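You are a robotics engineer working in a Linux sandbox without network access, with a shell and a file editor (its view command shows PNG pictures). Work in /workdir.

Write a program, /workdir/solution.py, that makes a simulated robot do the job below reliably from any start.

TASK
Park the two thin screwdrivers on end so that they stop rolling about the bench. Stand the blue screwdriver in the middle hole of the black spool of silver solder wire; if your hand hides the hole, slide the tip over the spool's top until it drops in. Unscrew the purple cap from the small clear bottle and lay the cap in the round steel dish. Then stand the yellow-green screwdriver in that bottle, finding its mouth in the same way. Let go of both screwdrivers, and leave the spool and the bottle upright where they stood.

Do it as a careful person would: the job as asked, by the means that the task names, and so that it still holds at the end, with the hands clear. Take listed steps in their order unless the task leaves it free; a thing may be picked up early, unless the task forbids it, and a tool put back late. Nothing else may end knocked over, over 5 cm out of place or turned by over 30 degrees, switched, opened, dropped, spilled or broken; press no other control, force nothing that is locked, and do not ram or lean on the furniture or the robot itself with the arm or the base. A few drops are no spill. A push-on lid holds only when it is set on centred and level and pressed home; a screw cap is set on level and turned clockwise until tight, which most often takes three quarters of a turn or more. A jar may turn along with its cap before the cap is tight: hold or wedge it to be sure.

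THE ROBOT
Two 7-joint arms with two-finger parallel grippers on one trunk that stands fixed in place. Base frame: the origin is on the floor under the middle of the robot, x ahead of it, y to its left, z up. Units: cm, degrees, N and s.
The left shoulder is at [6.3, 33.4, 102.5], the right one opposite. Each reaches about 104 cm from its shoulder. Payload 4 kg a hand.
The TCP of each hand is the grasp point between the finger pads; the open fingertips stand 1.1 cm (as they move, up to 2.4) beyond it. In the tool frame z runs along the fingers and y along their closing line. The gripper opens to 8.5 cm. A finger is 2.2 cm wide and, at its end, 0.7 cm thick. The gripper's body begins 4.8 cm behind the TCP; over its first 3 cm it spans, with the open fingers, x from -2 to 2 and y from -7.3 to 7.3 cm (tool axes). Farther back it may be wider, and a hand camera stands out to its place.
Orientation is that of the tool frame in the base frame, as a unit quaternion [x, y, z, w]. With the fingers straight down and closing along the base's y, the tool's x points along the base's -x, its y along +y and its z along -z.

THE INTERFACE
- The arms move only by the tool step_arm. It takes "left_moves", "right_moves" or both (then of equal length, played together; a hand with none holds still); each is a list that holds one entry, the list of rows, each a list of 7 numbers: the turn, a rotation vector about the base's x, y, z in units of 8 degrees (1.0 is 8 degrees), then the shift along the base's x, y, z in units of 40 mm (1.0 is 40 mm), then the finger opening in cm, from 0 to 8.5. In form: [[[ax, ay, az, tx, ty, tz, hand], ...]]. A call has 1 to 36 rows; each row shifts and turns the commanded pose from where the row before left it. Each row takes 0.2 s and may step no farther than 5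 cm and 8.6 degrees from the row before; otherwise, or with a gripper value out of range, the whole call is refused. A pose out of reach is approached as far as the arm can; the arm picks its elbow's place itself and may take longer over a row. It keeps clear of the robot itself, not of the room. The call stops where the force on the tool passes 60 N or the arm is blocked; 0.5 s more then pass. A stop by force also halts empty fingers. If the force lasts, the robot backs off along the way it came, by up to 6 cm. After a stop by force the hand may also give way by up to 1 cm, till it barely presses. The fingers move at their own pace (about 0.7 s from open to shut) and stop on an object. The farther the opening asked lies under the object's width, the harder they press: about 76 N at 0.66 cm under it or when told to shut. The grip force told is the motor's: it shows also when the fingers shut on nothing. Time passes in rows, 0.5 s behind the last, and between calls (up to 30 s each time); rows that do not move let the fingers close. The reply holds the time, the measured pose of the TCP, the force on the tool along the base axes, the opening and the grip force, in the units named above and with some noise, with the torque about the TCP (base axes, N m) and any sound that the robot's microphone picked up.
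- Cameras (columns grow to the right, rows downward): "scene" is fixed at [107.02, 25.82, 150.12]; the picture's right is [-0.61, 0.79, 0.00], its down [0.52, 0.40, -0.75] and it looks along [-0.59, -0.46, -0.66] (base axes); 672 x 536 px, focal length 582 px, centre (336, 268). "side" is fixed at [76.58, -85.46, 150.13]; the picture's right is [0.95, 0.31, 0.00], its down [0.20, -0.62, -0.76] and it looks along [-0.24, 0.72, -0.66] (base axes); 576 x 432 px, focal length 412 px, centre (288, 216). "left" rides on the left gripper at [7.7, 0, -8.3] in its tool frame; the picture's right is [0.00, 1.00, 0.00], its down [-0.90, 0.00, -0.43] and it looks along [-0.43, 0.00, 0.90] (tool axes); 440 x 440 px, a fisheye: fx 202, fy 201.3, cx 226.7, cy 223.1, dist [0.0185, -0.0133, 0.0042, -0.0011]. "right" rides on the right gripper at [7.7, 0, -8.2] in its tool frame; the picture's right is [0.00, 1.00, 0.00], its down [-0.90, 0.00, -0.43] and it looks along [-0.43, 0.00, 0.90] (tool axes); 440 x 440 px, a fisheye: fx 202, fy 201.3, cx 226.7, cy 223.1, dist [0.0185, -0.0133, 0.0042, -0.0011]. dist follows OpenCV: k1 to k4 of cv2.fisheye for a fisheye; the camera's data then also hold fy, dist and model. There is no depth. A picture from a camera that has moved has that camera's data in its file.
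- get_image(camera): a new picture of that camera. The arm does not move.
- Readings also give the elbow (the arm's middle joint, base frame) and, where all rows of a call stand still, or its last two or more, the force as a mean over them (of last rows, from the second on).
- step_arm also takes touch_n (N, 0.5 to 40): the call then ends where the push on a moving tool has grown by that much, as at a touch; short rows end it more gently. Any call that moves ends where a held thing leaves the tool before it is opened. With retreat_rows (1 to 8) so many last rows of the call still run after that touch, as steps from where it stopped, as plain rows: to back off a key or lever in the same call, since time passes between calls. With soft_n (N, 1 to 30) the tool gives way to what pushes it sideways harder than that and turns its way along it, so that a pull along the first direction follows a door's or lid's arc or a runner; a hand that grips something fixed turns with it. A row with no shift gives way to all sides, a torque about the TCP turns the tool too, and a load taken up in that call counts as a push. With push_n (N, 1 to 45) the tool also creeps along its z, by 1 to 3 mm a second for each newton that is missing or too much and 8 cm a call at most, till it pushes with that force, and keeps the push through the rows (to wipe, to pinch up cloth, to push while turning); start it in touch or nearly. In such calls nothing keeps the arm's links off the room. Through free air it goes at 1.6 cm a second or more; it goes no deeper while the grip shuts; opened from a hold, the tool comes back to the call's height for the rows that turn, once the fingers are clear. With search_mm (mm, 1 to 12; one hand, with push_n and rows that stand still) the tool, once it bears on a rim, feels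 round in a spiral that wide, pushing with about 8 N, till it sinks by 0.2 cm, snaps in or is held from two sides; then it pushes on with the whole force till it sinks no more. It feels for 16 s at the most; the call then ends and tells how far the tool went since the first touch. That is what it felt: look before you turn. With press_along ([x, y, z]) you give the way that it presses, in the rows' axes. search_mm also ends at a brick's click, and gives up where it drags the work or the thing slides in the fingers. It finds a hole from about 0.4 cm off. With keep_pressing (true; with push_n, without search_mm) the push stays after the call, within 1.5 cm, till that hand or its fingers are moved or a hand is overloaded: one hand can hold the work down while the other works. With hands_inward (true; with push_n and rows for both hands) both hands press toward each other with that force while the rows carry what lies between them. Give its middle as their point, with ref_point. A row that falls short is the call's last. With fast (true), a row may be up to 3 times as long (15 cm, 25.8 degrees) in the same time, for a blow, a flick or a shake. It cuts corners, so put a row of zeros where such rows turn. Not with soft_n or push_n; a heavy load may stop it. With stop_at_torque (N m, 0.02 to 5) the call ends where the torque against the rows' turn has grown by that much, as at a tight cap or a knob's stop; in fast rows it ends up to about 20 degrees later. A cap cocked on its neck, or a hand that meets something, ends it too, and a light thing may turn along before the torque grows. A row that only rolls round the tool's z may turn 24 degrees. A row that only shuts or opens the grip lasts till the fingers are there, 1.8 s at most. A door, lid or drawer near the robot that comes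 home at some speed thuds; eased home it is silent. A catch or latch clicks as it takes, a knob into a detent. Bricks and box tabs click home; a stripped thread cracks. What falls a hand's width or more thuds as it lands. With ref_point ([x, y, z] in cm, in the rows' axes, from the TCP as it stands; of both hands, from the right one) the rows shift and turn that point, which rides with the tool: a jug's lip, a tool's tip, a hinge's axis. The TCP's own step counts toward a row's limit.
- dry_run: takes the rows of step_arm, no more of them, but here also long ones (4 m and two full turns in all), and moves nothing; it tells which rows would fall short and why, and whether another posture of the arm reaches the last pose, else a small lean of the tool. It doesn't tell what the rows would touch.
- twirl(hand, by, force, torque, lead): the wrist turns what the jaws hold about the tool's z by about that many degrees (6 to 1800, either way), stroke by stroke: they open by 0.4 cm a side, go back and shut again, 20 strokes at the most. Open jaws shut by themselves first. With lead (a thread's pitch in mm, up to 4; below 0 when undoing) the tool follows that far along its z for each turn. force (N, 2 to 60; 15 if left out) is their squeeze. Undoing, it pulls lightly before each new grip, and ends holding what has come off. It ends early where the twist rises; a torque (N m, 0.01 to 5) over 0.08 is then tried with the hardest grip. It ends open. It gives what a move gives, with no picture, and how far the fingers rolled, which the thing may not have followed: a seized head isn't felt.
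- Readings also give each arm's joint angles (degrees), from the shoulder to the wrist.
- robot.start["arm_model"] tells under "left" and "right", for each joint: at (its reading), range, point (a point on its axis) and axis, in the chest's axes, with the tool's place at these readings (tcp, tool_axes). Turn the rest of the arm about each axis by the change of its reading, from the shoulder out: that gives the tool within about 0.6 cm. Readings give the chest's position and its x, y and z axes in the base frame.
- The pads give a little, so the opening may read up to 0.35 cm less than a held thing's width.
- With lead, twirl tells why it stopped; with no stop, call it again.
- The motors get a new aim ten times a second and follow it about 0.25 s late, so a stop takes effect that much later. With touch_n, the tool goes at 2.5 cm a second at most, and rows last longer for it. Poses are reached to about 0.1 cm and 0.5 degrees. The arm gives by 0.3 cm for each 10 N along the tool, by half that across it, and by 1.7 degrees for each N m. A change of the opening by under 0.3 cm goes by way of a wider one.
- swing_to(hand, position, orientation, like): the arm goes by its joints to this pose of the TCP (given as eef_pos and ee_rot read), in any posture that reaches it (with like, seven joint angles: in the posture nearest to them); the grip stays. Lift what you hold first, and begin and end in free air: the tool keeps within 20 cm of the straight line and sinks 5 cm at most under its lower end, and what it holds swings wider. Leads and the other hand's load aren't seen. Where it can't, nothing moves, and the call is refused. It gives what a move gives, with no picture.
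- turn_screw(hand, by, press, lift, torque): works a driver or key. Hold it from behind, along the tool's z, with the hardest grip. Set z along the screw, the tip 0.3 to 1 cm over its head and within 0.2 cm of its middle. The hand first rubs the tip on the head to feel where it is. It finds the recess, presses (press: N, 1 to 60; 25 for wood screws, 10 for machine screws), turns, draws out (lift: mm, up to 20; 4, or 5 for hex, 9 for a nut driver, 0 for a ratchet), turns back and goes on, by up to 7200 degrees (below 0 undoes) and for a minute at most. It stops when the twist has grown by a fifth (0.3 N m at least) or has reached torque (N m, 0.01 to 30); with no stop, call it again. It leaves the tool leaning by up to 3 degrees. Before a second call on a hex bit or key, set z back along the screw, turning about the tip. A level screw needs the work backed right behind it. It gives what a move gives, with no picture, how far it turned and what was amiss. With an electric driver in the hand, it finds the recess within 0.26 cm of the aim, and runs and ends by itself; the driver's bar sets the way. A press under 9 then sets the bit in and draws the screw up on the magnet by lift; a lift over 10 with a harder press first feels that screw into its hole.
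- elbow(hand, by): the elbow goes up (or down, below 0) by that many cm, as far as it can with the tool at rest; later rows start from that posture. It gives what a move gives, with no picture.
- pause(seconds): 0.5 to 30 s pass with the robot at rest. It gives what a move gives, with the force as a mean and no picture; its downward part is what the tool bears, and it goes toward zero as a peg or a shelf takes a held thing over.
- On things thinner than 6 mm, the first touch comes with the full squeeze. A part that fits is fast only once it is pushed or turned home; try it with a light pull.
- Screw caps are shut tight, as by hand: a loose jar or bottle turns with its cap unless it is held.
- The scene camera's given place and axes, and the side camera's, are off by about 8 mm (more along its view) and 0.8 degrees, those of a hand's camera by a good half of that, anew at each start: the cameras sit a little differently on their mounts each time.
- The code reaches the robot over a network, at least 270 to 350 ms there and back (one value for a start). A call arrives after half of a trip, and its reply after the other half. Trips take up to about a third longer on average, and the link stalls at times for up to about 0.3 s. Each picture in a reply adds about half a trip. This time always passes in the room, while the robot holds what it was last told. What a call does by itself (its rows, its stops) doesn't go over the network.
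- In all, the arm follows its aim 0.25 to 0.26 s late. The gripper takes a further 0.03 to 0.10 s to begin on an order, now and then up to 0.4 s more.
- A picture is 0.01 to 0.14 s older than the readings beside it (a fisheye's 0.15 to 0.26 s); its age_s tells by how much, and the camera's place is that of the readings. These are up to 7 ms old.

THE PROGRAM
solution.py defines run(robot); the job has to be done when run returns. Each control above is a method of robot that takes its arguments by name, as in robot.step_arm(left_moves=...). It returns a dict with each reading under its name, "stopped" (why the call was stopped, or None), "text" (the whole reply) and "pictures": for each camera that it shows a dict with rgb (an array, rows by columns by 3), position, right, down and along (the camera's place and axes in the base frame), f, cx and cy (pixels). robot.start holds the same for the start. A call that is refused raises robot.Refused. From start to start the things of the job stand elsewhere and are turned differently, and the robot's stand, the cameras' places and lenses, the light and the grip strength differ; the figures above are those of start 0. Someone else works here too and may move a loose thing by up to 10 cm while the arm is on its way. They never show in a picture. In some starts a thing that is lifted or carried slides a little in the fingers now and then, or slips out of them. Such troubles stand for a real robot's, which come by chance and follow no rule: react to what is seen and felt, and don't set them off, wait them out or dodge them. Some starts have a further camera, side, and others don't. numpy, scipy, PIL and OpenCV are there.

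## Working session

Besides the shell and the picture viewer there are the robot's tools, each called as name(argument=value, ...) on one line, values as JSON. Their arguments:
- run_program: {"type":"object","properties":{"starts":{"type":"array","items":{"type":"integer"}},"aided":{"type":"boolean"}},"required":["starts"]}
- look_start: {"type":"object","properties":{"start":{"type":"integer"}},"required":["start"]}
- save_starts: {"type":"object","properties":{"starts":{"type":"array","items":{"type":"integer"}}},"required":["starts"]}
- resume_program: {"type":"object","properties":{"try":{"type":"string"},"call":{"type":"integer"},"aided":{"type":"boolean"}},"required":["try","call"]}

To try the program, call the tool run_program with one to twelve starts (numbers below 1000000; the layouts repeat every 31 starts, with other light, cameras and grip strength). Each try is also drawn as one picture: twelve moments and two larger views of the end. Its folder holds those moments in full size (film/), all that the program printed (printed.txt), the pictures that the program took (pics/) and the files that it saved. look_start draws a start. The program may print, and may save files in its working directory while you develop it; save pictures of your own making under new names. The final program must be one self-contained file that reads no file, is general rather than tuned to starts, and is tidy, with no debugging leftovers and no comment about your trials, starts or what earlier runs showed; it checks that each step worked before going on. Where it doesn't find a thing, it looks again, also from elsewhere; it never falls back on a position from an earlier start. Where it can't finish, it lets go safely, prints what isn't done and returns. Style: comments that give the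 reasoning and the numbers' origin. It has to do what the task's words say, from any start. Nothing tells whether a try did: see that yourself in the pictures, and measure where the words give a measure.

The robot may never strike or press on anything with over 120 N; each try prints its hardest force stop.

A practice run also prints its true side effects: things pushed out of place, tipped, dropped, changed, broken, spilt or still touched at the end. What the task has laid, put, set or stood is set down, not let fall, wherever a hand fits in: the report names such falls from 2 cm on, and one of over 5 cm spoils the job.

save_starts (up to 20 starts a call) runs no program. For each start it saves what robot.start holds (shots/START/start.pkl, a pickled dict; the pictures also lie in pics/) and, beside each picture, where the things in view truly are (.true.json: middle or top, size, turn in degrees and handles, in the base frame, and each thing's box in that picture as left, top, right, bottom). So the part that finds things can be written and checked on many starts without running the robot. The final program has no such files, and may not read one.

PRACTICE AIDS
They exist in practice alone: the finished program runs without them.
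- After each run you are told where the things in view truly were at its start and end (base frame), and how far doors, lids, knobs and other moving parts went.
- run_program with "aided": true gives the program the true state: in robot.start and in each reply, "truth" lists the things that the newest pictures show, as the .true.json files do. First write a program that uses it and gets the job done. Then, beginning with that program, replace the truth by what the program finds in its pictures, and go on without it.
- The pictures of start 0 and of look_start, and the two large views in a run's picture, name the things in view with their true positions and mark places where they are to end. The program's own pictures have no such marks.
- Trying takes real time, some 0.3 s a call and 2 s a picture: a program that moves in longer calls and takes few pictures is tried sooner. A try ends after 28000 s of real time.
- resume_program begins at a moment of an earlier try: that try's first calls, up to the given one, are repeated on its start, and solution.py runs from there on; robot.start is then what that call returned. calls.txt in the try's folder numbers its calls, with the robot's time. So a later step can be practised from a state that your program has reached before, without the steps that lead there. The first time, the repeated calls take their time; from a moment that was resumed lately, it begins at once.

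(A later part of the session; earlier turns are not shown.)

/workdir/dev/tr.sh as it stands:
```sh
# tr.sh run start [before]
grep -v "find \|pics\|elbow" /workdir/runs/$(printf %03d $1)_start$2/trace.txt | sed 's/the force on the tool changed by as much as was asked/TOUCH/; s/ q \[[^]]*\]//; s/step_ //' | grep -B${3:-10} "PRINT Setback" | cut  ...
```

run_program(starts=[156,161,162,163,164,165,166,167,168,169,170,171], aided=true)

```text
start 156: the program ran to its end; ended at 508 s after 316 calls; force stops 0; side effects: none; picture: runs/027_start156/film.png
truly, at the start (base frame, cm): blue screwdriver middle [67.4, -21.1, 78.5], turned 8.0 degrees; solder spool middle [82.2, -10.6, 79.4], turned 6.0 degrees; small clear bottle middle [81.6, -25.1, 83.6], turned 0.0 degrees; steel parts dish middle [82.5, -46.9, 80.1], turned -42.0 degrees; green screwdriver middle [71.6, -7.9, 78.4], turned 148.0 degrees
truly, at the end (base frame, cm): blue screwdriver middle [83.2, -9.4, 83.1], turned -19.0 degrees; solder spool middle [82.2, -10.6, 79.4], turned 6.0 degrees; small clear bottle middle [81.7, -25.1, 83.6], turned 5.0 degrees; steel parts dish middle [82.5, -46.9, 80.1], turned -42.0 degrees; green screwdriver middle [81.3, -24.7, 85.1], turned -130.0 degrees; lid middle [82.8, -46.8, 79.3], turned -87.0 degrees
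truly, parts that move: charger switch turns from -9 (shut) to 9 (open) degrees: -9 at the start, -9 to -9 on the way, -9 at the end; heater knob turns from 0 (shut) to 120 (open) degrees: 0 at the start, 0 to 0 on the way, 0 at the end
no side
Done: both screwdrivers stand and the cap lies in the dish.
calls 316 pics 74 cpu 20

start 161: the program ran to its end; ended at 490 s after 330 calls; force stops 0; side effects: none; picture: runs/027_start161/film.png
truly, at the start (base frame, cm): blue screwdriver middle [73.0, -9.2, 78.5], turned -151.0 degrees; solder spool middle [61.5, 7.6, 79.4], turned -89.0 degrees; small clear bottle middle [70.4, -21.7, 83.6], turned 129.0 degrees; steel parts dish middle [71.2, -50.7, 80.1], turned 93.0 degrees; green screwdriver middle [72.1, 2.8, 78.4], turned 119.0 degrees; lid middle [70.4, -21.7, 88.6], turned 129.0 degrees
truly, at the end (base frame, cm): blue screwdriver middle [62.3, 8.9, 83.2], turned -111.0 degrees; solder spool middle [61.5, 7.6, 79.4], turned -89.0 degrees; small clear bottle middle [70.5, -21.9, 83.6], turned 128.0 degrees; steel parts dish middle [71.2, -50.7, 80.1], turned 93.0 degrees; green screwdriver middle [70.5, -21.5, 85.1], turned -180.0 degrees; lid middle [71.5, -50.4, 79.3], turned 97.0 degrees; charging cable middle [88.6, 20.7, 78.2]
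truly, parts that move: charger switch turns from -9 (shut) to 9 (open) degrees: -9 at the start, -9 to -9 on the way, -9 at the end
Done: both screwdrivers stand and the cap lies in the dish.
calls 330 pics 108 cpu 34

start 162: the program ran to its end; ended at 551 s after 341 calls; force stops 0; side effects: none; picture: runs/027_start162/film.png
truly, at the start (base frame, cm): blue screwdriver middle [73.4, 6.6, 78.5], turned 47.0 degrees; solder spool middle [67.8, 28.9, 79.4], turned -71.0 degrees; small clear bottle middle [55.8, -7.4, 83.6], turned -30.0 degrees; steel parts dish middle [68.0, -31.4, 80.1], turned 91.0 degrees; green screwdriver middle [72.7, -4.6, 78.4], turned -38.0 degrees; lid middle [55.8, -7.4, 88.6], turned -30.0 degrees
truly, at the end (base frame, cm): blue screwdriver middle [68.2, 30.2, 83.1], turned -97.0 degrees; solder spool middle [67.7, 28.8, 79.4], turned -71.0 degrees; small clear bottle middle [55.6, -7.3, 83.6], turned -30.0 degrees; steel parts dish middle [68.0, -31.4, 80.1], turned 91.0 degrees; green screwdriver middle [55.6, -6.8, 85.1], turned -168.0 degrees; lid middle [67.9, -31.5, 79.3], turned 35.0 degrees; charging cable middle [88.6, 20.6, 78.2]
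truly, parts that move: charger switch turns from -9 (shut) to 9 (open) degrees: -9 at the start, -9 to -9 on the way, -9 at the end
no side
Setback: the right hand has lost what it held.
Setback: the yellow-green screwdriver has moved.
Done: both screwdrivers stand and the cap lies in the dish.
calls 341 pics 95 cpu 29

start 163: the program ran to its end; ended at 687 s after 452 calls; force stops 0; side effects: none; picture: runs/027_start163/film.png
truly, at the start (base frame, cm): blue screwdriver middle [54.2, -3.9, 78.5], turned -2.0 degrees; solder spool middle [58.4, 7.5, 79.4], turned 170.0 degrees; small clear bottle middle [72.4, -28.5, 83.6], turned 41.0 degrees; steel parts dish middle [72.7, -56.6, 80.1], turned 149.0 degrees; green screwdriver middle [57.8, -26.3, 78.4], turned 54.0 degrees; lid middle [72.4, -28.5, 88.6], turned 41.0 degrees
truly, at the end (base frame, cm): blue screwdriver middle [58.6, 9.0, 83.1], turned 149.0 degrees; solder spool middle [58.4, 7.4, 79.4], turned 170.0 degrees; small clear bottle middle [72.2, -28.7, 83.6], turned 41.0 degrees; steel parts dish middle [72.7, -56.6, 80.1], turned 149.0 degrees; green screwdriver middle [72.1, -28.2, 85.1], turned -160.0 degrees; usb plug middle [84.6, 56.6, 110.0], turned 108.0 degrees; earbud middle [86.7, 55.4, 112.1], turned 130.0 degrees; thick usb cable middle [84.9, 56.0, 121.7]; lid middle [72.9, -56.5, 79.3], turned 11.0 degrees; earbud middle [87.6, 55.3, 120.3], turned 127.0 degrees; earphone cable middle [86.9, 55.5, 122.1]; charging cable middle [88.6, 20.7, 78.2]; neckband pod middle [88.0, 61.5, 105.9], turned 141.0 degrees; usb plug middle [92.7, 58.4, 106.6], turned 129.0 degrees
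truly, parts that move: charger switch turns from -9 (shut) to 9 (open) degrees: -9 at the start, -9 to -9 on the way, -9 at the end
no side
Setback: the blue screwdriver has moved.
Setback: the right hand has lost what it held.
Setback: the right hand did not get to its pose.
Done: both screwdrivers stand and the cap lies in the dish.
calls 452 pics 120 cpu 45

start 164: the program ran to its end; ended at 532 s after 333 calls; force stops 0; side effects: none; picture: runs/027_start164/film.png
truly, at the start (base frame, cm): blue screwdriver middle [72.4, 21.1, 78.5], turned 61.0 degrees; solder spool middle [77.0, 12.6, 79.4], turned 145.0 degrees; small clear bottle middle [63.0, -29.7, 83.6], turned -177.0 degrees; steel parts dish middle [77.3, -37.0, 80.1], turned -136.0 degrees; green screwdriver middle [76.4, -10.0, 78.4], turned -55.0 degrees; lid middle [63.0, -29.7, 88.6], turned -177.0 degrees; usb plug middle [89.6, 61.5, 110.0], turned 108.0 degrees
truly, at the end (base frame, cm): blue screwdriver middle [77.2, 14.0, 83.2], turned -53.0 degrees; solder spool middle [77.0, 12.6, 79.4], turned 145.0 degrees; small clear bottle middle [62.9, -29.7, 83.6], turned -177.0 degrees; steel parts dish middle [77.3, -37.0, 80.1], turned -136.0 degrees; green screwdriver middle [62.5, -29.7, 85.1], turned -100.0 degrees; lid middle [77.6, -37.3, 79.3], turned 93.0 degrees; usb plug middle [89.6, 61.5, 110.0], turned 108.0 degrees; charging cable middle [93.6, 25.6, 78.2]; earbud middle [91.7, 60.3, 112.1], turned 130.0 degrees
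truly, parts that move: charger switch turns from -9 (shut) to 9 (open) degrees: -9 at the start, -9 to -9 on the way, -9 at the end
no side
Done: both screwdrivers stand and the cap lies in the dish.
calls 333 pics 89 cpu 28

start 165: the program ran to its end; ended at 735 s after 473 calls; force stops 0; side effects: none; picture: runs/027_start165/film.png
truly, at the start (base frame, cm): blue screwdriver middle [65.5, 11.1, 78.5], turned 28.0 degrees; solder spool middle [80.0, 5.9, 79.4], turned 168.0 degrees; small clear bottle middle [66.5, -21.6, 83.6], turned 45.0 degrees; steel parts dish middle [69.2, -35.9, 80.1], turned -91.0 degrees; green screwdriver middle [77.7, -8.7, 78.4], turned 117.0 degrees; lid middle [66.5, -21.6, 88.6], turned 45.0 degrees
truly, at the end (base frame, cm): blue screwdriver middle [78.5, 5.8, 83.2], turned -85.0 degrees; solder spool middle [80.0, 5.9, 79.4], turned 168.0 degrees; small clear bottle middle [66.4, -21.6, 83.6], turned 44.0 degrees; steel parts dish middle [69.2, -35.9, 80.1], turned -91.0 degrees; green screwdriver middle [66.3, -22.0, 85.1], turned -79.0 degrees; lid middle [69.3, -35.7, 79.3], turned 26.0 degrees; charging cable middle [93.6, 25.6, 78.2]
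truly, parts that move: charger switch turns from -9 (shut) to 9 (open) degrees: -9 at the start, -9 to -9 on the way, -9 at the end
no side
Setback: the fingers missed the blue screwdriver.
Setback: the right hand has lost what it held.
Setback: the right hand has lost what it held.
Setback: the left hand has lost what it held.
Done: both screwdrivers stand and the cap lies in the dish.
calls 473 pics 125 cpu 48

start 166: the program ran to its end; ended at 617 s after 388 calls; force stops 0; side effects: none; picture: runs/027_start166/film.png
truly, at the start (base frame, cm): blue screwdriver middle [63.1, -16.0, 78.5], turned 76.0 degrees; solder spool middle [62.6, 13.9, 79.4], turned -10.0 degrees; small clear bottle middle [61.8, -38.8, 83.6], turned 24.0 degrees; steel parts dish middle [76.0, -54.7, 80.1], turned -93.0 degrees; green screwdriver middle [75.3, -25.5, 78.4], turned -100.0 degrees; lid middle [61.8, -38.8, 88.6], turned 24.0 degrees
truly, at the end (base frame, cm): blue screwdriver middle [62.0, 12.5, 83.2], turned -112.0 degrees; solder spool middle [62.6, 13.9, 79.4], turned -10.0 degrees; small clear bottle middle [61.9, -38.8, 83.6], turned 23.0 degrees; steel parts dish middle [76.0, -54.7, 80.1], turned -93.0 degrees; green screwdriver middle [61.6, -38.5, 85.1], turned -142.0 degrees; lid middle [76.1, -54.6, 79.3], turned -102.0 degrees; charging cable middle [88.6, 25.6, 78.2]
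truly, parts that move: charger switch turns from -9 (shut) to 9 (open) degrees: -9 at the start, -9 to -9 on the way, -9 at the end; heater knob turns from 0 (shut) to 120 (open) degrees: 0 at the start, 0 to 0 on the way, 0 at the end
no side
Setback: the yellow-green screwdriver has moved.
Setback: the right hand has lost what it held.
Done: both screwdrivers stand and the cap lies in the dish.
calls 388 pics 104 cpu 31

start 167: the program ran to its end; ended at 454 s after 287 calls; force stops 0; side effects: none; picture: runs/027_start167/film.png
truly, at the start (base frame, cm): blue screwdriver middle [69.1, 18.9, 78.5], turned -44.0 degrees; solder spool middle [80.2, 7.2, 79.4], turned 36.0 degrees; small clear bottle middle [59.7, -39.5, 83.6], turned 107.0 degrees; steel parts dish middle [74.2, -44.4, 80.1], turned -25.0 degrees; green screwdriver middle [76.6, -26.4, 78.4], turned 27.0 degrees; lid middle [59.7, -39.5, 88.6], turned 107.0 degrees
truly, at the end (base frame, cm): blue screwdriver middle [81.6, 7.4, 83.2], turned -52.0 degrees; solder spool middle [80.2, 7.2, 79.4], turned 36.0 degrees; small clear bottle middle [59.7, -39.5, 83.6], turned 106.0 degrees; steel parts dish middle [74.2, -44.4, 80.1], turned -25.0 degrees; green screwdriver middle [59.3, -39.7, 85.1], turned -30.0 degrees; lid middle [74.1, -44.6, 79.3], turned 47.0 degrees; usb plug middle [89.6, 56.6, 110.0], turned 108.0 degrees; earbud middle [91.7, 55.4, 112.1], turned 130.0 degrees; thick usb cable middle [89.9, 56.0, 121.7]; earphone cable middle [91.9, 55.5, 122.1]; usb plug middle [91.0, 57.1, 121.7], turned 139.0 degrees
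truly, parts that move: top bench drawer unit drawer slides from 0 (shut) to 273 (open) mm: 0 at the start, 0 to 0 on the way, 0 at the end; charger switch turns from -9 (shut) to 9 (open) degrees: -9 at the start, -9 to -9 on the way, -9 at the end
no side
Done: both screwdrivers stand and the cap lies in the dish.
calls 287 pics 74 cpu 23

start 168: the program ran to its end; ended at 1007 s after 721 calls; force stops 0; side effects: solder spool was pushed out of place; picture: runs/027_start168/film.png
truly, at the start (base frame, cm): blue screwdriver middle [63.8, 2.1, 78.5], turned 110.0 degrees; solder spool middle [74.1, 1.0, 79.4], turned -75.0 degrees; small clear bottle middle [77.4, -19.2, 83.6], turned 12.0 degrees; steel parts dish middle [77.1, -37.2, 80.1], turned -150.0 degrees; green screwdriver middle [66.5, -18.7, 78.4], turned -170.0 degrees
truly, at the end (base frame, cm): blue screwdriver middle [73.2, 1.1, 83.1], turned 133.0 degrees; solder spool middle [71.7, 1.5, 79.4], turned -109.0 degrees; small clear bottle middle [77.3, -19.3, 83.6], turned 11.0 degrees; steel parts dish middle [77.1, -37.2, 80.1], turned -150.0 degrees; green screwdriver middle [77.0, -18.9, 85.1], turned -39.0 degrees; lid middle [77.1, -36.9, 79.3], turned -91.0 degrees; usb plug middle [89.6, 61.5, 110.0], turned 108.0 degrees; earbud middle [91.7, 60.3, 112.1], turned 130.0 degrees
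truly, parts that move: charger switch turns from -9 (shut) to 9 (open) degrees: -9 at the start, -9 to -9 on the way, -9 at the end
Setback: the right hand has lost what it held.
Setback: the yellow-green screwdriver has moved.
Setback: the yellow-green screwdriver has moved.
Setback: the yellow-green screwdriver has moved.
Setback: the yellow-green screwdriver has moved.
Setback: the left hand has lost what it held.
Setback: the right hand has lost what it held.
Done: both screwdrivers stand and the cap lies in the dish.
calls 721 pics 232 cpu 57

start 169: the program ran to its end; ended at 516 s after 324 calls; force stops 0; side effects: none; picture: runs/027_start169/film.png
truly, at the start (base frame, cm): blue screwdriver middle [55.7, -21.2, 78.5], turned -126.0 degrees; solder spool middle [64.2, 21.1, 79.4], turned -102.0 degrees; small clear bottle middle [74.2, -30.0, 83.6], turned 97.0 degrees; steel parts dish middle [71.3, -46.1, 80.1], turned -68.0 degrees; green screwdriver middle [66.6, -5.1, 78.4], turned 45.0 degrees
truly, at the end (base frame, cm): blue screwdriver middle [65.1, 19.9, 83.1], turned -127.0 degrees; solder spool middle [64.2, 21.1, 79.4], turned -102.0 degrees; small clear bottle middle [74.2, -30.1, 83.6], turned 97.0 degrees; steel parts dish middle [71.3, -46.1, 80.1], turned -68.0 degrees; green screwdriver middle [73.8, -30.4, 85.1], turned -29.0 degrees; lid middle [71.6, -46.1, 79.3], turned 81.0 degrees; charging cable middle [88.6, 30.6, 78.2]
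truly, parts that move: charger switch turns from -9 (shut) to 9 (open) degrees: -9 at the start, -9 to -9 on the way, -9 at the end; heater knob turns from 0 (shut) to 120 (open) degrees: 0 at the start, 0 to 0 on the way, 0 at the end
Done: both screwdrivers stand and the cap lies in the dish.
calls 324 pics 100 cpu 30

start 170: the program ran to its end; ended at 542 s after 359 calls; force stops 0; side effects: none; picture: runs/027_start170/film.png
truly, at the start (base frame, cm): blue screwdriver middle [73.0, -5.8, 78.5], turned 64.0 degrees; solder spool middle [59.9, 5.2, 79.4], turned 150.0 degrees; small clear bottle middle [55.2, -23.3, 83.6], turned 23.0 degrees; steel parts dish middle [69.9, -39.8, 80.1], turned -75.0 degrees; green screwdriver middle [63.2, -19.7, 78.4], turned 156.0 degrees; lid middle [55.2, -23.3, 88.6], turned 23.0 degrees
truly, at the end (base frame, cm): blue screwdriver middle [58.7, 6.1, 83.1], turned 24.0 degrees; solder spool middle [59.9, 5.2, 79.4], turned 150.0 degrees; small clear bottle middle [55.0, -23.3, 83.6], turned 24.0 degrees; steel parts dish middle [69.9, -39.8, 80.1], turned -75.0 degrees; green screwdriver middle [55.3, -23.6, 85.1], turned -130.0 degrees; lid middle [70.1, -39.8, 79.3], turned 8.0 degrees; usb plug middle [84.6, 61.5, 110.0], turned 108.0 degrees; charging cable middle [88.6, 25.6, 78.2]; earbud middle [86.7, 60.3, 112.1], turned 130.0 degrees
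truly, parts that move: charger switch turns from -9 (shut) to 9 (open) degrees: -9 at the start, -9 to -9 on the way, -9 at the end
Done: both screwdrivers stand and the cap lies in the dish.
calls 359 pics 116 cpu 33

start 171: the program ran to its end; ended at 599 s after 397 calls; force stops 0; side effects: none; picture: runs/027_start171/film.png
truly, at the start (base frame, cm): blue screwdriver middle [66.6, 8.5, 78.5], turned 58.0 degrees; solder spool middle [60.1, 18.1, 79.4], turned -144.0 degrees; small clear bottle middle [59.8, -22.5, 83.6], turned 48.0 degrees; steel parts dish middle [63.9, -39.7, 80.1], turned -89.0 degrees; green screwdriver middle [80.7, -12.2, 78.4], turned -24.0 degrees; lid middle [59.8, -22.5, 88.6], turned 48.0 degrees
truly, at the end (base frame, cm): blue screwdriver middle [60.4, 19.6, 83.1], turned -26.0 degrees; solder spool middle [60.1, 18.1, 79.4], turned -144.0 degrees; small clear bottle middle [59.8, -22.4, 83.6], turned 53.0 degrees; steel parts dish middle [63.9, -39.7, 80.1], turned -89.0 degrees; green screwdriver middle [59.5, -22.1, 85.1], turned -108.0 degrees; lid middle [64.2, -39.7, 79.3], turned 33.0 degrees; charging cable middle [93.6, 25.6, 78.2]
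truly, parts that move: charger switch turns from -9 (shut) to 9 (open) degrees: -9 at the start, -9 to -9 on the way, -9 at the end
no side
Setback: the fingers missed the yellow-green screwdriver.
Done: both screwdrivers stand and the cap lies in the dish.
calls 397 pics 113 cpu 32
```

```bash
cd /workdir && f=runs/027_start168/trace.txt; grep "TRUTH\|PRINT\|plan_relay\|plan_drag\|find green" $f | cut -c1-150 | sed -n '/stand the yellow/,$p' | head -60; echo; sh dev/tr.sh 27 163 7 | tail -8 | cut -c1-220
```

```text
[307] PRINT Next: stand the yellow-green screwdriver in the bottle.
[317]    find green near (0.77 ([ 67.8  -25.41  78.38] [-0.19  0.98  0.  ]) False)
[324]    find green near (0.78 ([ 67.71 -25.34  78.38] [-0.18  0.98  0.  ]) False)
[337] PRINT Setback: the right hand has lost what it held.
[338]     TRUTH green screwdriver [78.8, -6.1, 82.6] -> [78.7, -6.3, 78.4] -173.0 135
[350]    find green all (0.60 ([77.83  0.94 78.38] [ 0.12 -0.99  0.  ]) False)
[350] PRINT Next: stand the yellow-green screwdriver in the bottle.
[355]    plan_relay ((-0.62 right P[78.48 -7.44 80.74]z[ 0.12  0.19 -0.98] ([7.85 0.   3.8 ] [-0.98 -0.   -0.17])) P[62.48 -7.44 80.74]z[ 0.12  0.19 -
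[365]    find green near (0.63 ([77.72  0.67 78.38] [ 0.14 -0.99  0.  ]) False)
[372]    find green near (0.41 ([ 74.63 -19.39  91.69] [ 0.37  0.01 -0.93]) True)
[372] PRINT Setback: the yellow-green screwdriver has moved.
[381]    find green near (0.60 ([77.94  0.75 78.38] [ 0.11 -0.99  0.  ]) False)
[381] PRINT Next: stand the yellow-green screwdriver in the bottle.
[386]    plan_relay ((-0.83 right P[78.52 -7.64 80.74]z[ 0.12  0.19 -0.98] ([ 7.85 -0.    3.8 ] [-0.98 -0.   -0.17])) P[62.52 -7.64 80.74]z[ 0.12  0.1
[402]    find green near (0.45 ([ 74.68 -19.29  91.64] [ 0.36  0.03 -0.93]) True)
[402] PRINT Setback: the yellow-green screwdriver has moved.
[411]    find green near (0.61 ([77.92  0.8  78.38] [ 0.11 -0.99  0.  ]) False)
[411] PRINT Next: stand the yellow-green screwdriver in the bottle.
[416]    plan_relay ((-1.02 right P[78.51 -7.58 80.74]z[ 0.12  0.19 -0.98] ([ 7.85 -0.    3.8 ] [-0.98 -0.   -0.17])) P[ 62.51 -11.58  80.74]z[ 0.12  
[432]    find green near (0.38 ([ 74.63 -19.53  91.69] [ 0.37  0.03 -0.93]) True)
[432] PRINT Setback: the yellow-green screwdriver has moved.
[441]    find green near (0.61 ([77.9   0.71 78.38] [ 0.11 -0.99  0.  ]) False)
[441] PRINT Next: stand the yellow-green screwdriver in the bottle.
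[446]    plan_relay ((-1.42 right P[78.35 -4.19 80.69]z[ 0.07  0.49 -0.87] ([3.12 0.   4.46] [-0.87 -0.   -0.5 ])) P[62.31 -4.22 80.69]z[-0.1   0.49 -
[462]    find green near (0.35 ([ 74.72 -19.37  91.78] [ 0.33  0.12 -0.94]) True)
[462] PRINT Setback: the yellow-green screwdriver has moved.
[471]    find green near (0.61 ([77.81  0.92 78.38] [ 0.12 -0.99  0.  ]) False)
[471] PRINT Next: stand the yellow-green screwdriver in the bottle.
[476]    plan_relay ((-1.98 left P[78.58 -7.27 80.69]z[ 0.3  -0.4  -0.87] ([ 8.23  0.   -2.09] [-0.87 -0.    0.5 ])) P[ 76.04 -10.06  80.69]z[ 0.49 -0
[495]    find green near (0.71 ([78.21  0.47 78.38] [ 0.08 -1.    0.  ]) False)
[501]     TRUTH blue screwdriver [75.4, 1.7, 83.2] -> [73.2, 1.1, 83.1] 133.0 101
[501]     TRUTH solder spool [74.1, 1.0, 79.4] -> [71.7, 1.5, 79.4] -109.0 0
[501]     TRUTH green screwdriver [78.6, -6.3, 78.4] -> [77.7, -6.6, 78.4] -144.0 135
[503]     TRUTH green screwdriver [77.8, -6.5, 81.3] -> [79.4, -9.1, 78.4] -145.0 135
[504] PRINT Setback: the left hand has lost what it held.
[513]    find green all (0.63 ([75.23 -3.29 78.38] [ 0.57 -0.82  0.  ]) False)
[513] PRINT Next: stand the yellow-green screwdriver in the bottle.
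[518]    plan_relay ((2.23 left P[ 79.81 -10.07  80.69]z[ 0.38 -0.32 -0.87] ([-8.23  0.   -2.09] [0.87 0.   0.5 ])) P[72.52 -8.8  80.69]z[ 0.5  -0.   
[528]    find green near (0.69 ([75.34 -3.22 78.38] [ 0.56 -0.83  0.  ]) False)
[535]    find green near (0.69 ([75.36 -3.51 78.38] [ 0.58 -0.82  0.  ]) False)
[541]     TRUTH green screwdriver [79.4, -9.1, 78.4] -> [79.0, -9.3, 78.4] -127.0 134
[546]     TRUTH green screwdriver [71.2, -8.7, 81.5] -> [71.2, -8.8, 79.2] -87.0 135
[547]     TRUTH green screwdriver [71.2, -8.8, 79.2] -> [71.2, -8.8, 78.4] -87.0 135
[561]    find green near (0.79 ([64.33 -8.93 78.38] [1.   0.02 0.  ]) False)
[561] PRINT Next: stand the yellow-green screwdriver in the bottle.
[570]    find green near (0.77 ([64.24 -8.89 78.38] [1.   0.01 0.  ]) False)
[577]    find green near (0.75 ([64.25 -8.86 78.38] [1.   0.01 0.  ]) False)
[591]     TRUTH green screwdriver [74.0, -9.9, 97.6] -> [71.7, -17.9, 78.4] -74.0 90
[591] PRINT Setback: the right hand has lost what it held.
[603]    find green all (0.74 ([ 73.76 -24.35  78.38] [-0.3   0.95  0.  ]) False)
[603] PRINT Next: stand the yellow-green screwdriver in the bottle.
[608]    plan_relay ((2.17 right P[ 71.1  -16.    80.69]z[ 0.1  -0.33 -0.94] ([-7.45  0.    5.17] [ 0.94 -0.   -0.34])) P[ 63.81 -19.9   80.69]z[-0.01
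[618]    find green near (0.71 ([ 73.8  -24.64  78.38] [-0.29  0.96  0.  ]) False)
[625]    find green near (0.68 ([ 73.77 -24.57  78.38] [-0.29  0.96  0.  ]) False)
[635]     TRUTH green screwdriver [63.6, -21.8, 81.3] -> [63.6, -21.7, 79.1] -145.0 90
[636]     TRUTH green screwdriver [63.6, -21.7, 79.1] -> [63.6, -21.8, 78.4] -127.0 90
[649]    find green near (0.73 ([ 63.38 -28.71  78.38] [0.04 1.   0.  ]) False)
[649] PRINT Next: stand the yellow-green screwdriver in the bottle.
[659]    find green near (0.77 ([ 63.45 -28.58  78.38] [0.03 1.   0.  ]) False)
[667]    find green near (0.78 ([ 63.47 -28.42  78.38] [0.02 1.   0.  ]) False)

[248]     TRUTH small clear bottle [72.3, -28.6, 84.3] -> [72.3, -28.5, 83.6] 41.0 0
[248]   r 9  t 387.6 [72.49, -28.53, 91.62] F [-1.9, -3.4, 14.8] g 3.55 BIGF 15 
[250]   r 1  t 391.0 [72.48, -28.61, 91.62] F [0.1, -0.36, -0.07] g 5.38  
[251]   r 5  t 392.8 [72.49, -28.45, 92.82] F [-0.2, -0.4, 0.4] g 5.38  
[253]   l 1  t 395.4 [72.08, -27.49, 84.81] F [-0.2, 0.06, 0.0] g 5.54  
[254]   l 1  t 396.6 [72.07, -27.49, 84.8] F [-0.26, 0.12, -0.09] g 7.49  
[255]   l 7  t 398.8 [71.14, -21.0, 86.28] F [0.5, 0.1, -0.6] g 7.53  
[255] PRINT Setback: the right hand did not get to its pose.
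```

```bash
cd /workdir && wc -l src/*.py && cat src/10_head.py src/15_things.py src/20_arm.py
```

```text
   116 src/10_head.py
    26 src/15_things.py
   262 src/20_arm.py
   218 src/30_camera.py
   312 src/40_see.py
   478 src/50_plan.py
   194 src/60_body.py
   693 src/70_job.py
  2299 total
"""Park two screwdrivers on end: the blue one in the solder spool, the yellow-green one in the bottle.

Plan
  1. Calibrate all cameras against each other on the grain of the bench, which also gives its height.
  2. Pick the blue screwdriver up by the end of its handle, turn it upright, measure it in the hand
     with the other hand's camera and lower it into the spool's middle hole until it stands.
  3. Hold the bottle with one hand, unscrew the cap in strokes with the other, lay the cap in the dish.
  4. Stand the yellow-green screwdriver in the bottle as in 2.
Everything is looked at again just before it is touched, since it may have been moved, and each step
is checked in new pictures before the next one begins.

Units are cm, degrees and N, in the base frame unless tool axes are named.
"""
import itertools
from collections import Counter, namedtuple

import cv2
import numpy as np
from scipy.optimize import least_squares
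from scipy.spatial.transform import Rotation

HANDS = ("left", "right")
OTHER = {"left": "right", "right": "left"}
UP = np.array([0.0, 0.0, 1.0])


class Setback(Exception):
    """A step did not work out; the caller looks again and tries anew."""


class Bump(Setback):
    """A hand met something where its way was thought to be clear."""


class Missing(Setback):
    """A thing was looked for from all sides in vain."""


# A freak picture or pose may also upset the arithmetic; that is a reason to look again, too.
MISHAPS = (Setback, ArithmeticError, LookupError, ValueError, cv2.error)


# ---------------------------------------------------------------------------------------- geometry

def unit(v):
    v = np.asarray(v, float)
    return v / np.maximum(np.linalg.norm(v, axis=-1, keepdims=True), 1e-12)


def norm(v):
    return np.linalg.norm(v, axis=-1)


def axis_turn(axis, degrees):
    """Rotation matrices about the x (0), y (1) or z (2) axis, for one angle or an array of them."""
    angle = np.radians(np.asarray(degrees, float))
    i, j = (axis + 1) % 3, (axis + 2) % 3
    m = np.zeros(angle.shape + (3, 3))
    m[..., axis, axis] = 1.0
    m[..., i, i] = m[..., j, j] = np.cos(angle)
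    m[..., j, i] = np.sin(angle)
    m[..., i, j] = -np.sin(angle)
    return m


def rot_x(degrees):
    return axis_turn(0, degrees)


def rot_y(degrees):
    return axis_turn(1, degrees)


def rot_z(degrees):
    return axis_turn(2, degrees)


def tipped(toward, tilt):
    """The turn that leans an upright thing by `tilt` in the direction `toward`."""
    return rot_z(toward) @ rot_y(tilt) @ rot_z(-toward)


def turn_between(r_from, r_to):
    """The rotation vector, in degrees, that takes one orientation to another."""
    return Rotation.from_matrix(r_to @ np.swapaxes(r_from, -1, -2)).as_rotvec(degrees=True)


def turned(rotvec):
    return Rotation.from_rotvec(rotvec, degrees=True).as_matrix()


def heading(v):
    return np.degrees(np.arctan2(v[..., 1], v[..., 0]))


def level(degrees):
    return rot_z(degrees)[..., 0]


def level_shifts(x, y):
    return np.stack([x, y, np.zeros_like(x)], -1)


def at_height(points, z):
    xy = np.asarray(points, float)[..., :2]
    return np.concatenate([xy, np.full_like(xy[..., :1], z)], -1)


def combinations(*choices):
    """Every combination of the choices, one row for each kind of choice."""
    return np.array(list(itertools.product(*choices)), float).T


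def angle_between(a, b):
    return float(np.degrees(np.arccos(np.clip(unit(a) @ unit(b), -1.0, 1.0))))


# -------------------------------------------------------------------------------------- the things
# Sizes of the parts, as listed for them or measured in calibrated close-ups.

# `colour_span` is the coloured part of the handle, `dark_end` the end of its dark part and `grip_at`
# the place for the pads, all counted from the butt. The yellow-green one stands only 2.7 cm out of
# the bottle, so it is held very high.
Driver = namedtuple("Driver", "name colour length radius colour_span dark_end grip_at holder")
BLUE = Driver("blue screwdriver", "blue", 11.1, 0.52, (0.0, 8.1), 8.1, 2.2, "spool")
GREEN = Driver("yellow-green screwdriver", "green", 13.4, 0.40, (1.2, 10.3), 1.2, 1.5, "bottle")

SPOOL_RADIUS, SPOOL_RING_INSIDE, SPOOL_HOLE, SPOOL_HEIGHT = 2.7, 1.8, 0.75, 2.9
BOTTLE_RADIUS, BOTTLE_SHOULDER, BOTTLE_MOUTH, BOTTLE_HEIGHT = 2.4, 8.3, 1.3, 11.2
CAP_RADIUS, CAP_HEIGHT, CAP_TOP = 1.8, 1.9, 11.5
COLLAR_RADIUS, COLLAR_HEIGHT = 1.65, 9.1  # the purple tamper ring, which stays on the bottle
DISH_RADIUS, DISH_FLOOR_RADIUS, DISH_FLOOR, DISH_HEIGHT = 7.4, 5.5, 0.35, 4.3
HOLDER_HEIGHT = {"spool": SPOOL_HEIGHT, "bottle": BOTTLE_HEIGHT}
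HOLDER_BORE = {"spool": SPOOL_HOLE, "bottle": BOTTLE_MOUTH}
HOLDER_INSIDE = {"spool": SPOOL_HOLE, "bottle": 2.0}
HOLDER_FLOOR = {"spool": 0.0, "bottle": 0.5}  # the spool's hole goes right through

# What the hands can reach at bench height; things are searched for here.
WORK_X, WORK_Y = (38.0, 100.0), (-76.0, 54.0)

Rod = namedtuple("Rod", "butt axis")  # a screwdriver's pose; the axis points at its tip


# ------------------------------------------------------------------------------- the arms and hands

class Pose(namedtuple("Pose", "p r")):
    """Place and axes of a TCP; both may carry a leading axis for many poses at once."""

    def points(self, local):
        return self.p[..., None, :] + np.asarray(local, float) @ np.swapaxes(self.r, -1, -2)

    def point(self, local):
        return self.p + self.r @ np.asarray(local, float)

    def shifted(self, by):
        return Pose(self.p + by, self.r)

    def backed(self, distance):
        return Pose(self.p - distance * self.r[..., 2], self.r)

    def swung(self, turn, pivot):
        return Pose(pivot + turn @ (self.p - pivot), turn @ self.r)

    def pick(self, index):
        return Pose(self.p[index], self.r[index])


def joined(poses):
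    """One path from single poses and paths."""
    return Pose(np.concatenate([pose.p.reshape(-1, 3) for pose in poses]),
                np.concatenate([pose.r.reshape(-1, 3, 3) for pose in poses]))


def paced(path, step, turn):
    """The same path in even steps of at most `step` cm and `turn` degrees."""
    turns = turn_between(path.r[:-1], path.r[1:])
    shifts = np.diff(path.p, axis=0)
    effort = np.append(0, np.cumsum(np.maximum(norm(shifts) / step, norm(turns) / turn) + 1e-6))
    at = np.interp(np.linspace(0, effort[-1], int(np.ceil(effort[-1])) + 1), effort, np.arange(len(effort)))
    leg = np.minimum(at.astype(int), len(turns) - 1)
    share = (at - leg)[:, None]
    return Pose(path.p[leg] + share * shifts[leg], turned(share * turns[leg]) @ path.r[leg])


def legs(path, most):
    """A path cut into even parts of at most so many steps."""
    steps = len(path.p) - 1
    ends = np.linspace(0, steps, int(np.ceil(steps / most)) + 1).round().astype(int)
    return [path.pick(slice(first, last + 1)) for first, last in zip(ends[:-1], ends[1:])]


def nearest_on(path, pose):
    fine = paced(path, 0.02, 0.2)
    return fine.pick(np.argmin(norm(fine.p - pose.p) + norm(turn_between(fine.r, pose.r)) / 10))


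def pose_with(r, local, world):
    """The pose with axes r that puts a point given in tool axes at a point of the room."""
    return Pose(world - (r @ np.asarray(local, float)[..., None])[..., 0], r)


HALF_TURN = np.diag([-1.0, -1.0, 1.0])
CAMERA_IN_TOOL = np.array([7.7, 0.0, -8.25])
CAMERA_AXES_IN_TOOL = np.array([[0, 1, 0], [-0.9026, 0, -0.4304], [-0.4304, 0, 0.9026]]).T
OPEN = 8.5
FINGER_HALF_WIDTH, FINGER_THICKNESS = 1.1, 0.7


def leaning(azimuth, lean, spin=0.0, roll=0.0):
    """Tool axes for fingers that point down, then `lean` toward `azimuth`.

    With spin 0 they close level and the camera is on the upper side, with 180 on the lower side.
    `roll` tips the whole hand about the level line along the azimuth.
    """
    return rot_z(azimuth) @ rot_x(roll) @ rot_y(180 - np.asarray(lean)) @ HALF_TURN @ rot_z(spin)


def fingertip_reach(gap):
    """The fingers swing on 5.7 cm links: their tips stand 1.1 cm beyond the TCP when open, 2.4 shut."""
    return np.sqrt(5.7 ** 2 - (gap / 2 - 0.6) ** 2) - 3.3


def gripper_boxes(gap):
    """Corners of the parts that the hand's own camera sees, in tool axes, about 0.2 cm oversize."""
    tip, half = fingertip_reach(gap), gap / 2
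    boxes = [list(itertools.product((-2.2, 2.2), (-4, 0, 4), (-6.5, -4.6)))]
    for side in (-1, 1):
        inner = side * (half - 0.15)
        boxes.append(list(itertools.product((-1.3, 1.3), (inner, side * (half + 1.5)), (tip - 4, tip + 0.2))))
        boxes.append(list(itertools.product((-2, 2), (inner, side * (half + 3.2)), [tip - 3.7]))
                     + list(itertools.product((-2.2, 2.2), (side * 0.5, side * 7.3), [-6.2])))
    return [np.array(box, float) for box in boxes]


def hand_balls(gap):
    """The hand as balls (x, y, z, radius) in tool axes, from the data sheet and pictures of it.

    The first FINGER_BALLS of them are the fingers.
    """
    tip, half = fingertip_reach(gap), gap / 2
    fingers = [(0, side * (half + 0.55), tip - back, 1.15) for back in (0.9, 2.6) for side in (-1, 1)]
    links = [ball for side in (-1, 1)
             for ball in ((0, side * (half + 1.5), tip - 5.4, 1.9), (0, side * 4.7, -6.9, 2.3))]
    camera = [(8.0, 0, -9.5, 2.1), (5.0, 0, -11.3, 1.5), (5.9, 2.5, -14.4, 2.5), (5.9, -2.5, -14.4, 2.5)]
    body = [(0, 0, -7.4, 2.6), (-3.8, 0, -9.2, 2.2), (-3.8, 0, -10.8, 2.2)]
    wrist = [(0, 0, z, 4.1) for z in (-12.0, -15.5, -19.0, -23.0)] + [(0, 0, z, 5.0) for z in (-27.0, -31.0)]
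    return np.array(fingers + links + camera + body + wrist, float)


FINGER_BALLS = 4


class Arm:
    """An arm's geometry.

    All is planned with the elbow straight up (joint 3 at zero), which has a closed-form inverse.
    """

    def __init__(self, model, chest):
        joints = np.array([*model["point"], model["tcp"]]) + chest
        self.side = np.sign(joints[0, 1] - chest[1])  # the right arm is the left one's mirror image
        self.shoulder = at_height(joints[0], joints[1, 2])
        self.upper, self.fore, self.hand = norm(joints[3::2] - joints[1:-1:2])
        self.limits = np.array(model["range"])[:, 1]
        self.stretch = self.upper + self.fore - 0.5  # keeps the elbow bent by 13 degrees

    def wrist(self, pose):
        return pose.p - self.hand * pose.r[..., 2]

    def _upper_arm(self, wrist):
        """Heading, shoulder pitch and elbow bend that bring the wrist to a point."""
        w = wrist - self.shoulder
        d = norm(w)
        bend = np.arccos(np.clip((d * d - self.upper ** 2 - self.fore ** 2) / (2 * self.upper * self.fore), -1, 1))
        pitch = np.arccos(w[..., 2] / d) - np.arctan2(self.fore * np.sin(bend), self.upper + self.fore * np.cos(bend))
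        return heading(w), np.degrees(pitch), np.degrees(bend)

    def forearm_axes(self, wrist):
        yaw, pitch, bend = self._upper_arm(wrist)
        return rot_z(yaw) @ rot_y(pitch + bend)

    def elbow(self, pose):
        wrist = self.wrist(pose)
        return wrist - self.fore * self.forearm_axes(wrist)[..., 2]

    def tool_axes(self, wrist, wrist_joints):
        a, b, c = np.moveaxis(wrist_joints, -1, 0)
        return self.forearm_axes(wrist) @ rot_z(self.side * a) @ rot_y(b) @ rot_z(self.side * c) @ HALF_TURN

    def joints(self, pose):
        wrist = self.wrist(pose)
        yaw, pitch, bend = self._upper_arm(wrist)
        m = np.swapaxes(self.forearm_axes(wrist), -1, -2) @ pose.r @ HALF_TURN
        return np.stack([-self.side * yaw, pitch, 0 * yaw, bend,
                         self.side * np.degrees(np.arctan2(m[..., 1, 2], m[..., 0, 2])),
                         np.degrees(np.arccos(np.clip(m[..., 2, 2], -1, 1))),
                         self.side * np.degrees(np.arctan2(m[..., 2, 1], -m[..., 2, 0]))], -1)

    def slack(self, pose):
        """How far a pose lies inside the arm's range, in cm of stretch or tens of degrees.

        The wrist stays bent by 20 degrees or more, since it flips over when it goes straight.
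        """
        q = np.abs(self.joints(pose))
        to_limits = (self.limits - 5 - q).min(-1)
        return np.minimum(self.stretch - norm(self.wrist(pose) - self.shoulder),
                          np.minimum(to_limits, q[..., 5] - 20) / 10)

    def drawn_in(self, pose):
        """Shift poses toward the shoulder as far as needed for the arm to reach them."""
        w = self.wrist(pose) - self.shoulder
        return pose.shifted(-unit(w) * np.maximum(norm(w) - self.stretch + 0.05, 0)[..., None])

    def balls(self, pose, gap, load=None, elbow=None):
        """Centres and radii of the balls that cover the hand, its load, the forearm and upper arm."""
        local = hand_balls(gap) if load is None else np.vstack([hand_balls(gap), load])
        wrist, elbow = self.wrist(pose), self.elbow(pose) if elbow is None else elbow
        limb = [wrist + share * (elbow - wrist) for share in (0.2, 0.4, 0.6, 0.8, 1.0)]
        limb += [elbow + share * (self.shoulder - elbow) for share in (0.2, 0.4)]
        centres = np.concatenate([pose.points(local[:, :3]), np.stack(limb, -2)], -2)
        return centres, np.append(local[:, 3], [5, 5.5, 6, 7, 8, 7, 7])


def rod_in_room(pose, held):
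    return Rod(pose.point(held.butt), pose.r @ held.axis)


def rod_in_tool(pose, rod):
    return Rod((rod.butt - pose.p) @ pose.r, rod.axis @ pose.r)


def tilt_of(rod):
    """The turn that takes a level rod to the slope of this one."""
    return tipped(heading(rod.axis), -np.degrees(np.arcsin(rod.axis[2])))


def rod_points(driver, rod):
    return rod.butt + np.linspace(0.4, driver.length - 0.2, 10)[:, None] * rod.axis


def rod_balls(driver, held):
    return np.column_stack([rod_points(driver, held), np.linspace(0.5, 0.3, 10)])


def bottle_balls(bottle):
    return np.array([[*(bottle.butt + along * bottle.axis), BOTTLE_RADIUS] for along in (1.5, 4.0, 6.5, 9.0)])


def pooled(ball_sets):
    return tuple(np.concatenate(part) for part in zip(*ball_sets))


def ball_gap(a, b):
    """The least distance between two sets of balls; the first may hold many poses."""
    return (norm(a[0][..., :, None, :] - b[0]) - a[1][:, None] - b[1]).min((-1, -2))


class Room:
    """What must not be hit: the bench, and the things on it as posts (x, y, radius, top).

    `whim` is how many points the planners may take off at random, so that a retry goes another way.
    """

    def __init__(self, bench, things, whim=0.0, squeeze=0.0):
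        self.bench, self.things, self.whim = bench, dict(things), whim
        posts = [(0.0, 0.0, 8.0, 200.0)]  # the robot's mast
        for name, place in self.things.items():
            posts += self._posts(name, place)
        self.posts = np.array(posts) - [0, 0, squeeze, 0]

    def without(self, *names):
        return Room(self.bench, {name: place for name, place in self.things.items() if name not in names}, self.whim)

    def squeezed(self):
        """The same with slimmer posts, which uses up the planners' margins in a tight spot."""
        return Room(self.bench, self.things, self.whim, squeeze=1.2)

    def _posts(self, name, place):
        if isinstance(name, Driver):
            return [(x, y, 0.7, z + 0.6) for x, y, z in rod_points(name, place)]
        if name == "dish":
            return [(*(place + radius * level(a))[:2], 0.5, self.bench + height) for a in range(0, 360, 15)
                    for radius, height in ((DISH_RADIUS - 0.2, DISH_HEIGHT), (DISH_RADIUS - 1.1, DISH_HEIGHT / 2))]
        if name == "bottle":
            return [(*place[:2], BOTTLE_RADIUS, self.bench + 9.0), (*place[:2], CAP_RADIUS, self.bench + CAP_TOP)]
        if name == "fallen bottle":
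            return [(x, y, radius, z + radius) for x, y, z, radius in bottle_balls(place)]
        if name == "cap":
            return [(*place[:2], 2.1, self.bench + 2 * CAP_RADIUS)]  # it may lie on its side
        return [(*place[:2], SPOOL_RADIUS, self.bench + SPOOL_HEIGHT)]

    def distance(self, points):
        """From points to the nearest post."""
        aside = np.hypot(points[..., None, 0] - self.posts[:, 0], points[..., None, 1] - self.posts[:, 1])
        aside -= self.posts[:, 2]
        above = points[..., None, 2] - self.posts[:, 3]
        outside = np.hypot(np.maximum(aside, 0), np.maximum(above, 0))
        return (outside + np.minimum(np.maximum(aside, above), 0)).min(-1)

    def clearance(self, balls, fingers_on_bench=False):
        centres, radii = balls
        floor = (centres[..., 2] - radii - self.bench)[..., FINGER_BALLS * fingers_on_bench:]
        return np.minimum((self.distance(centres) - radii).min(-1), floor.min(-1))
```

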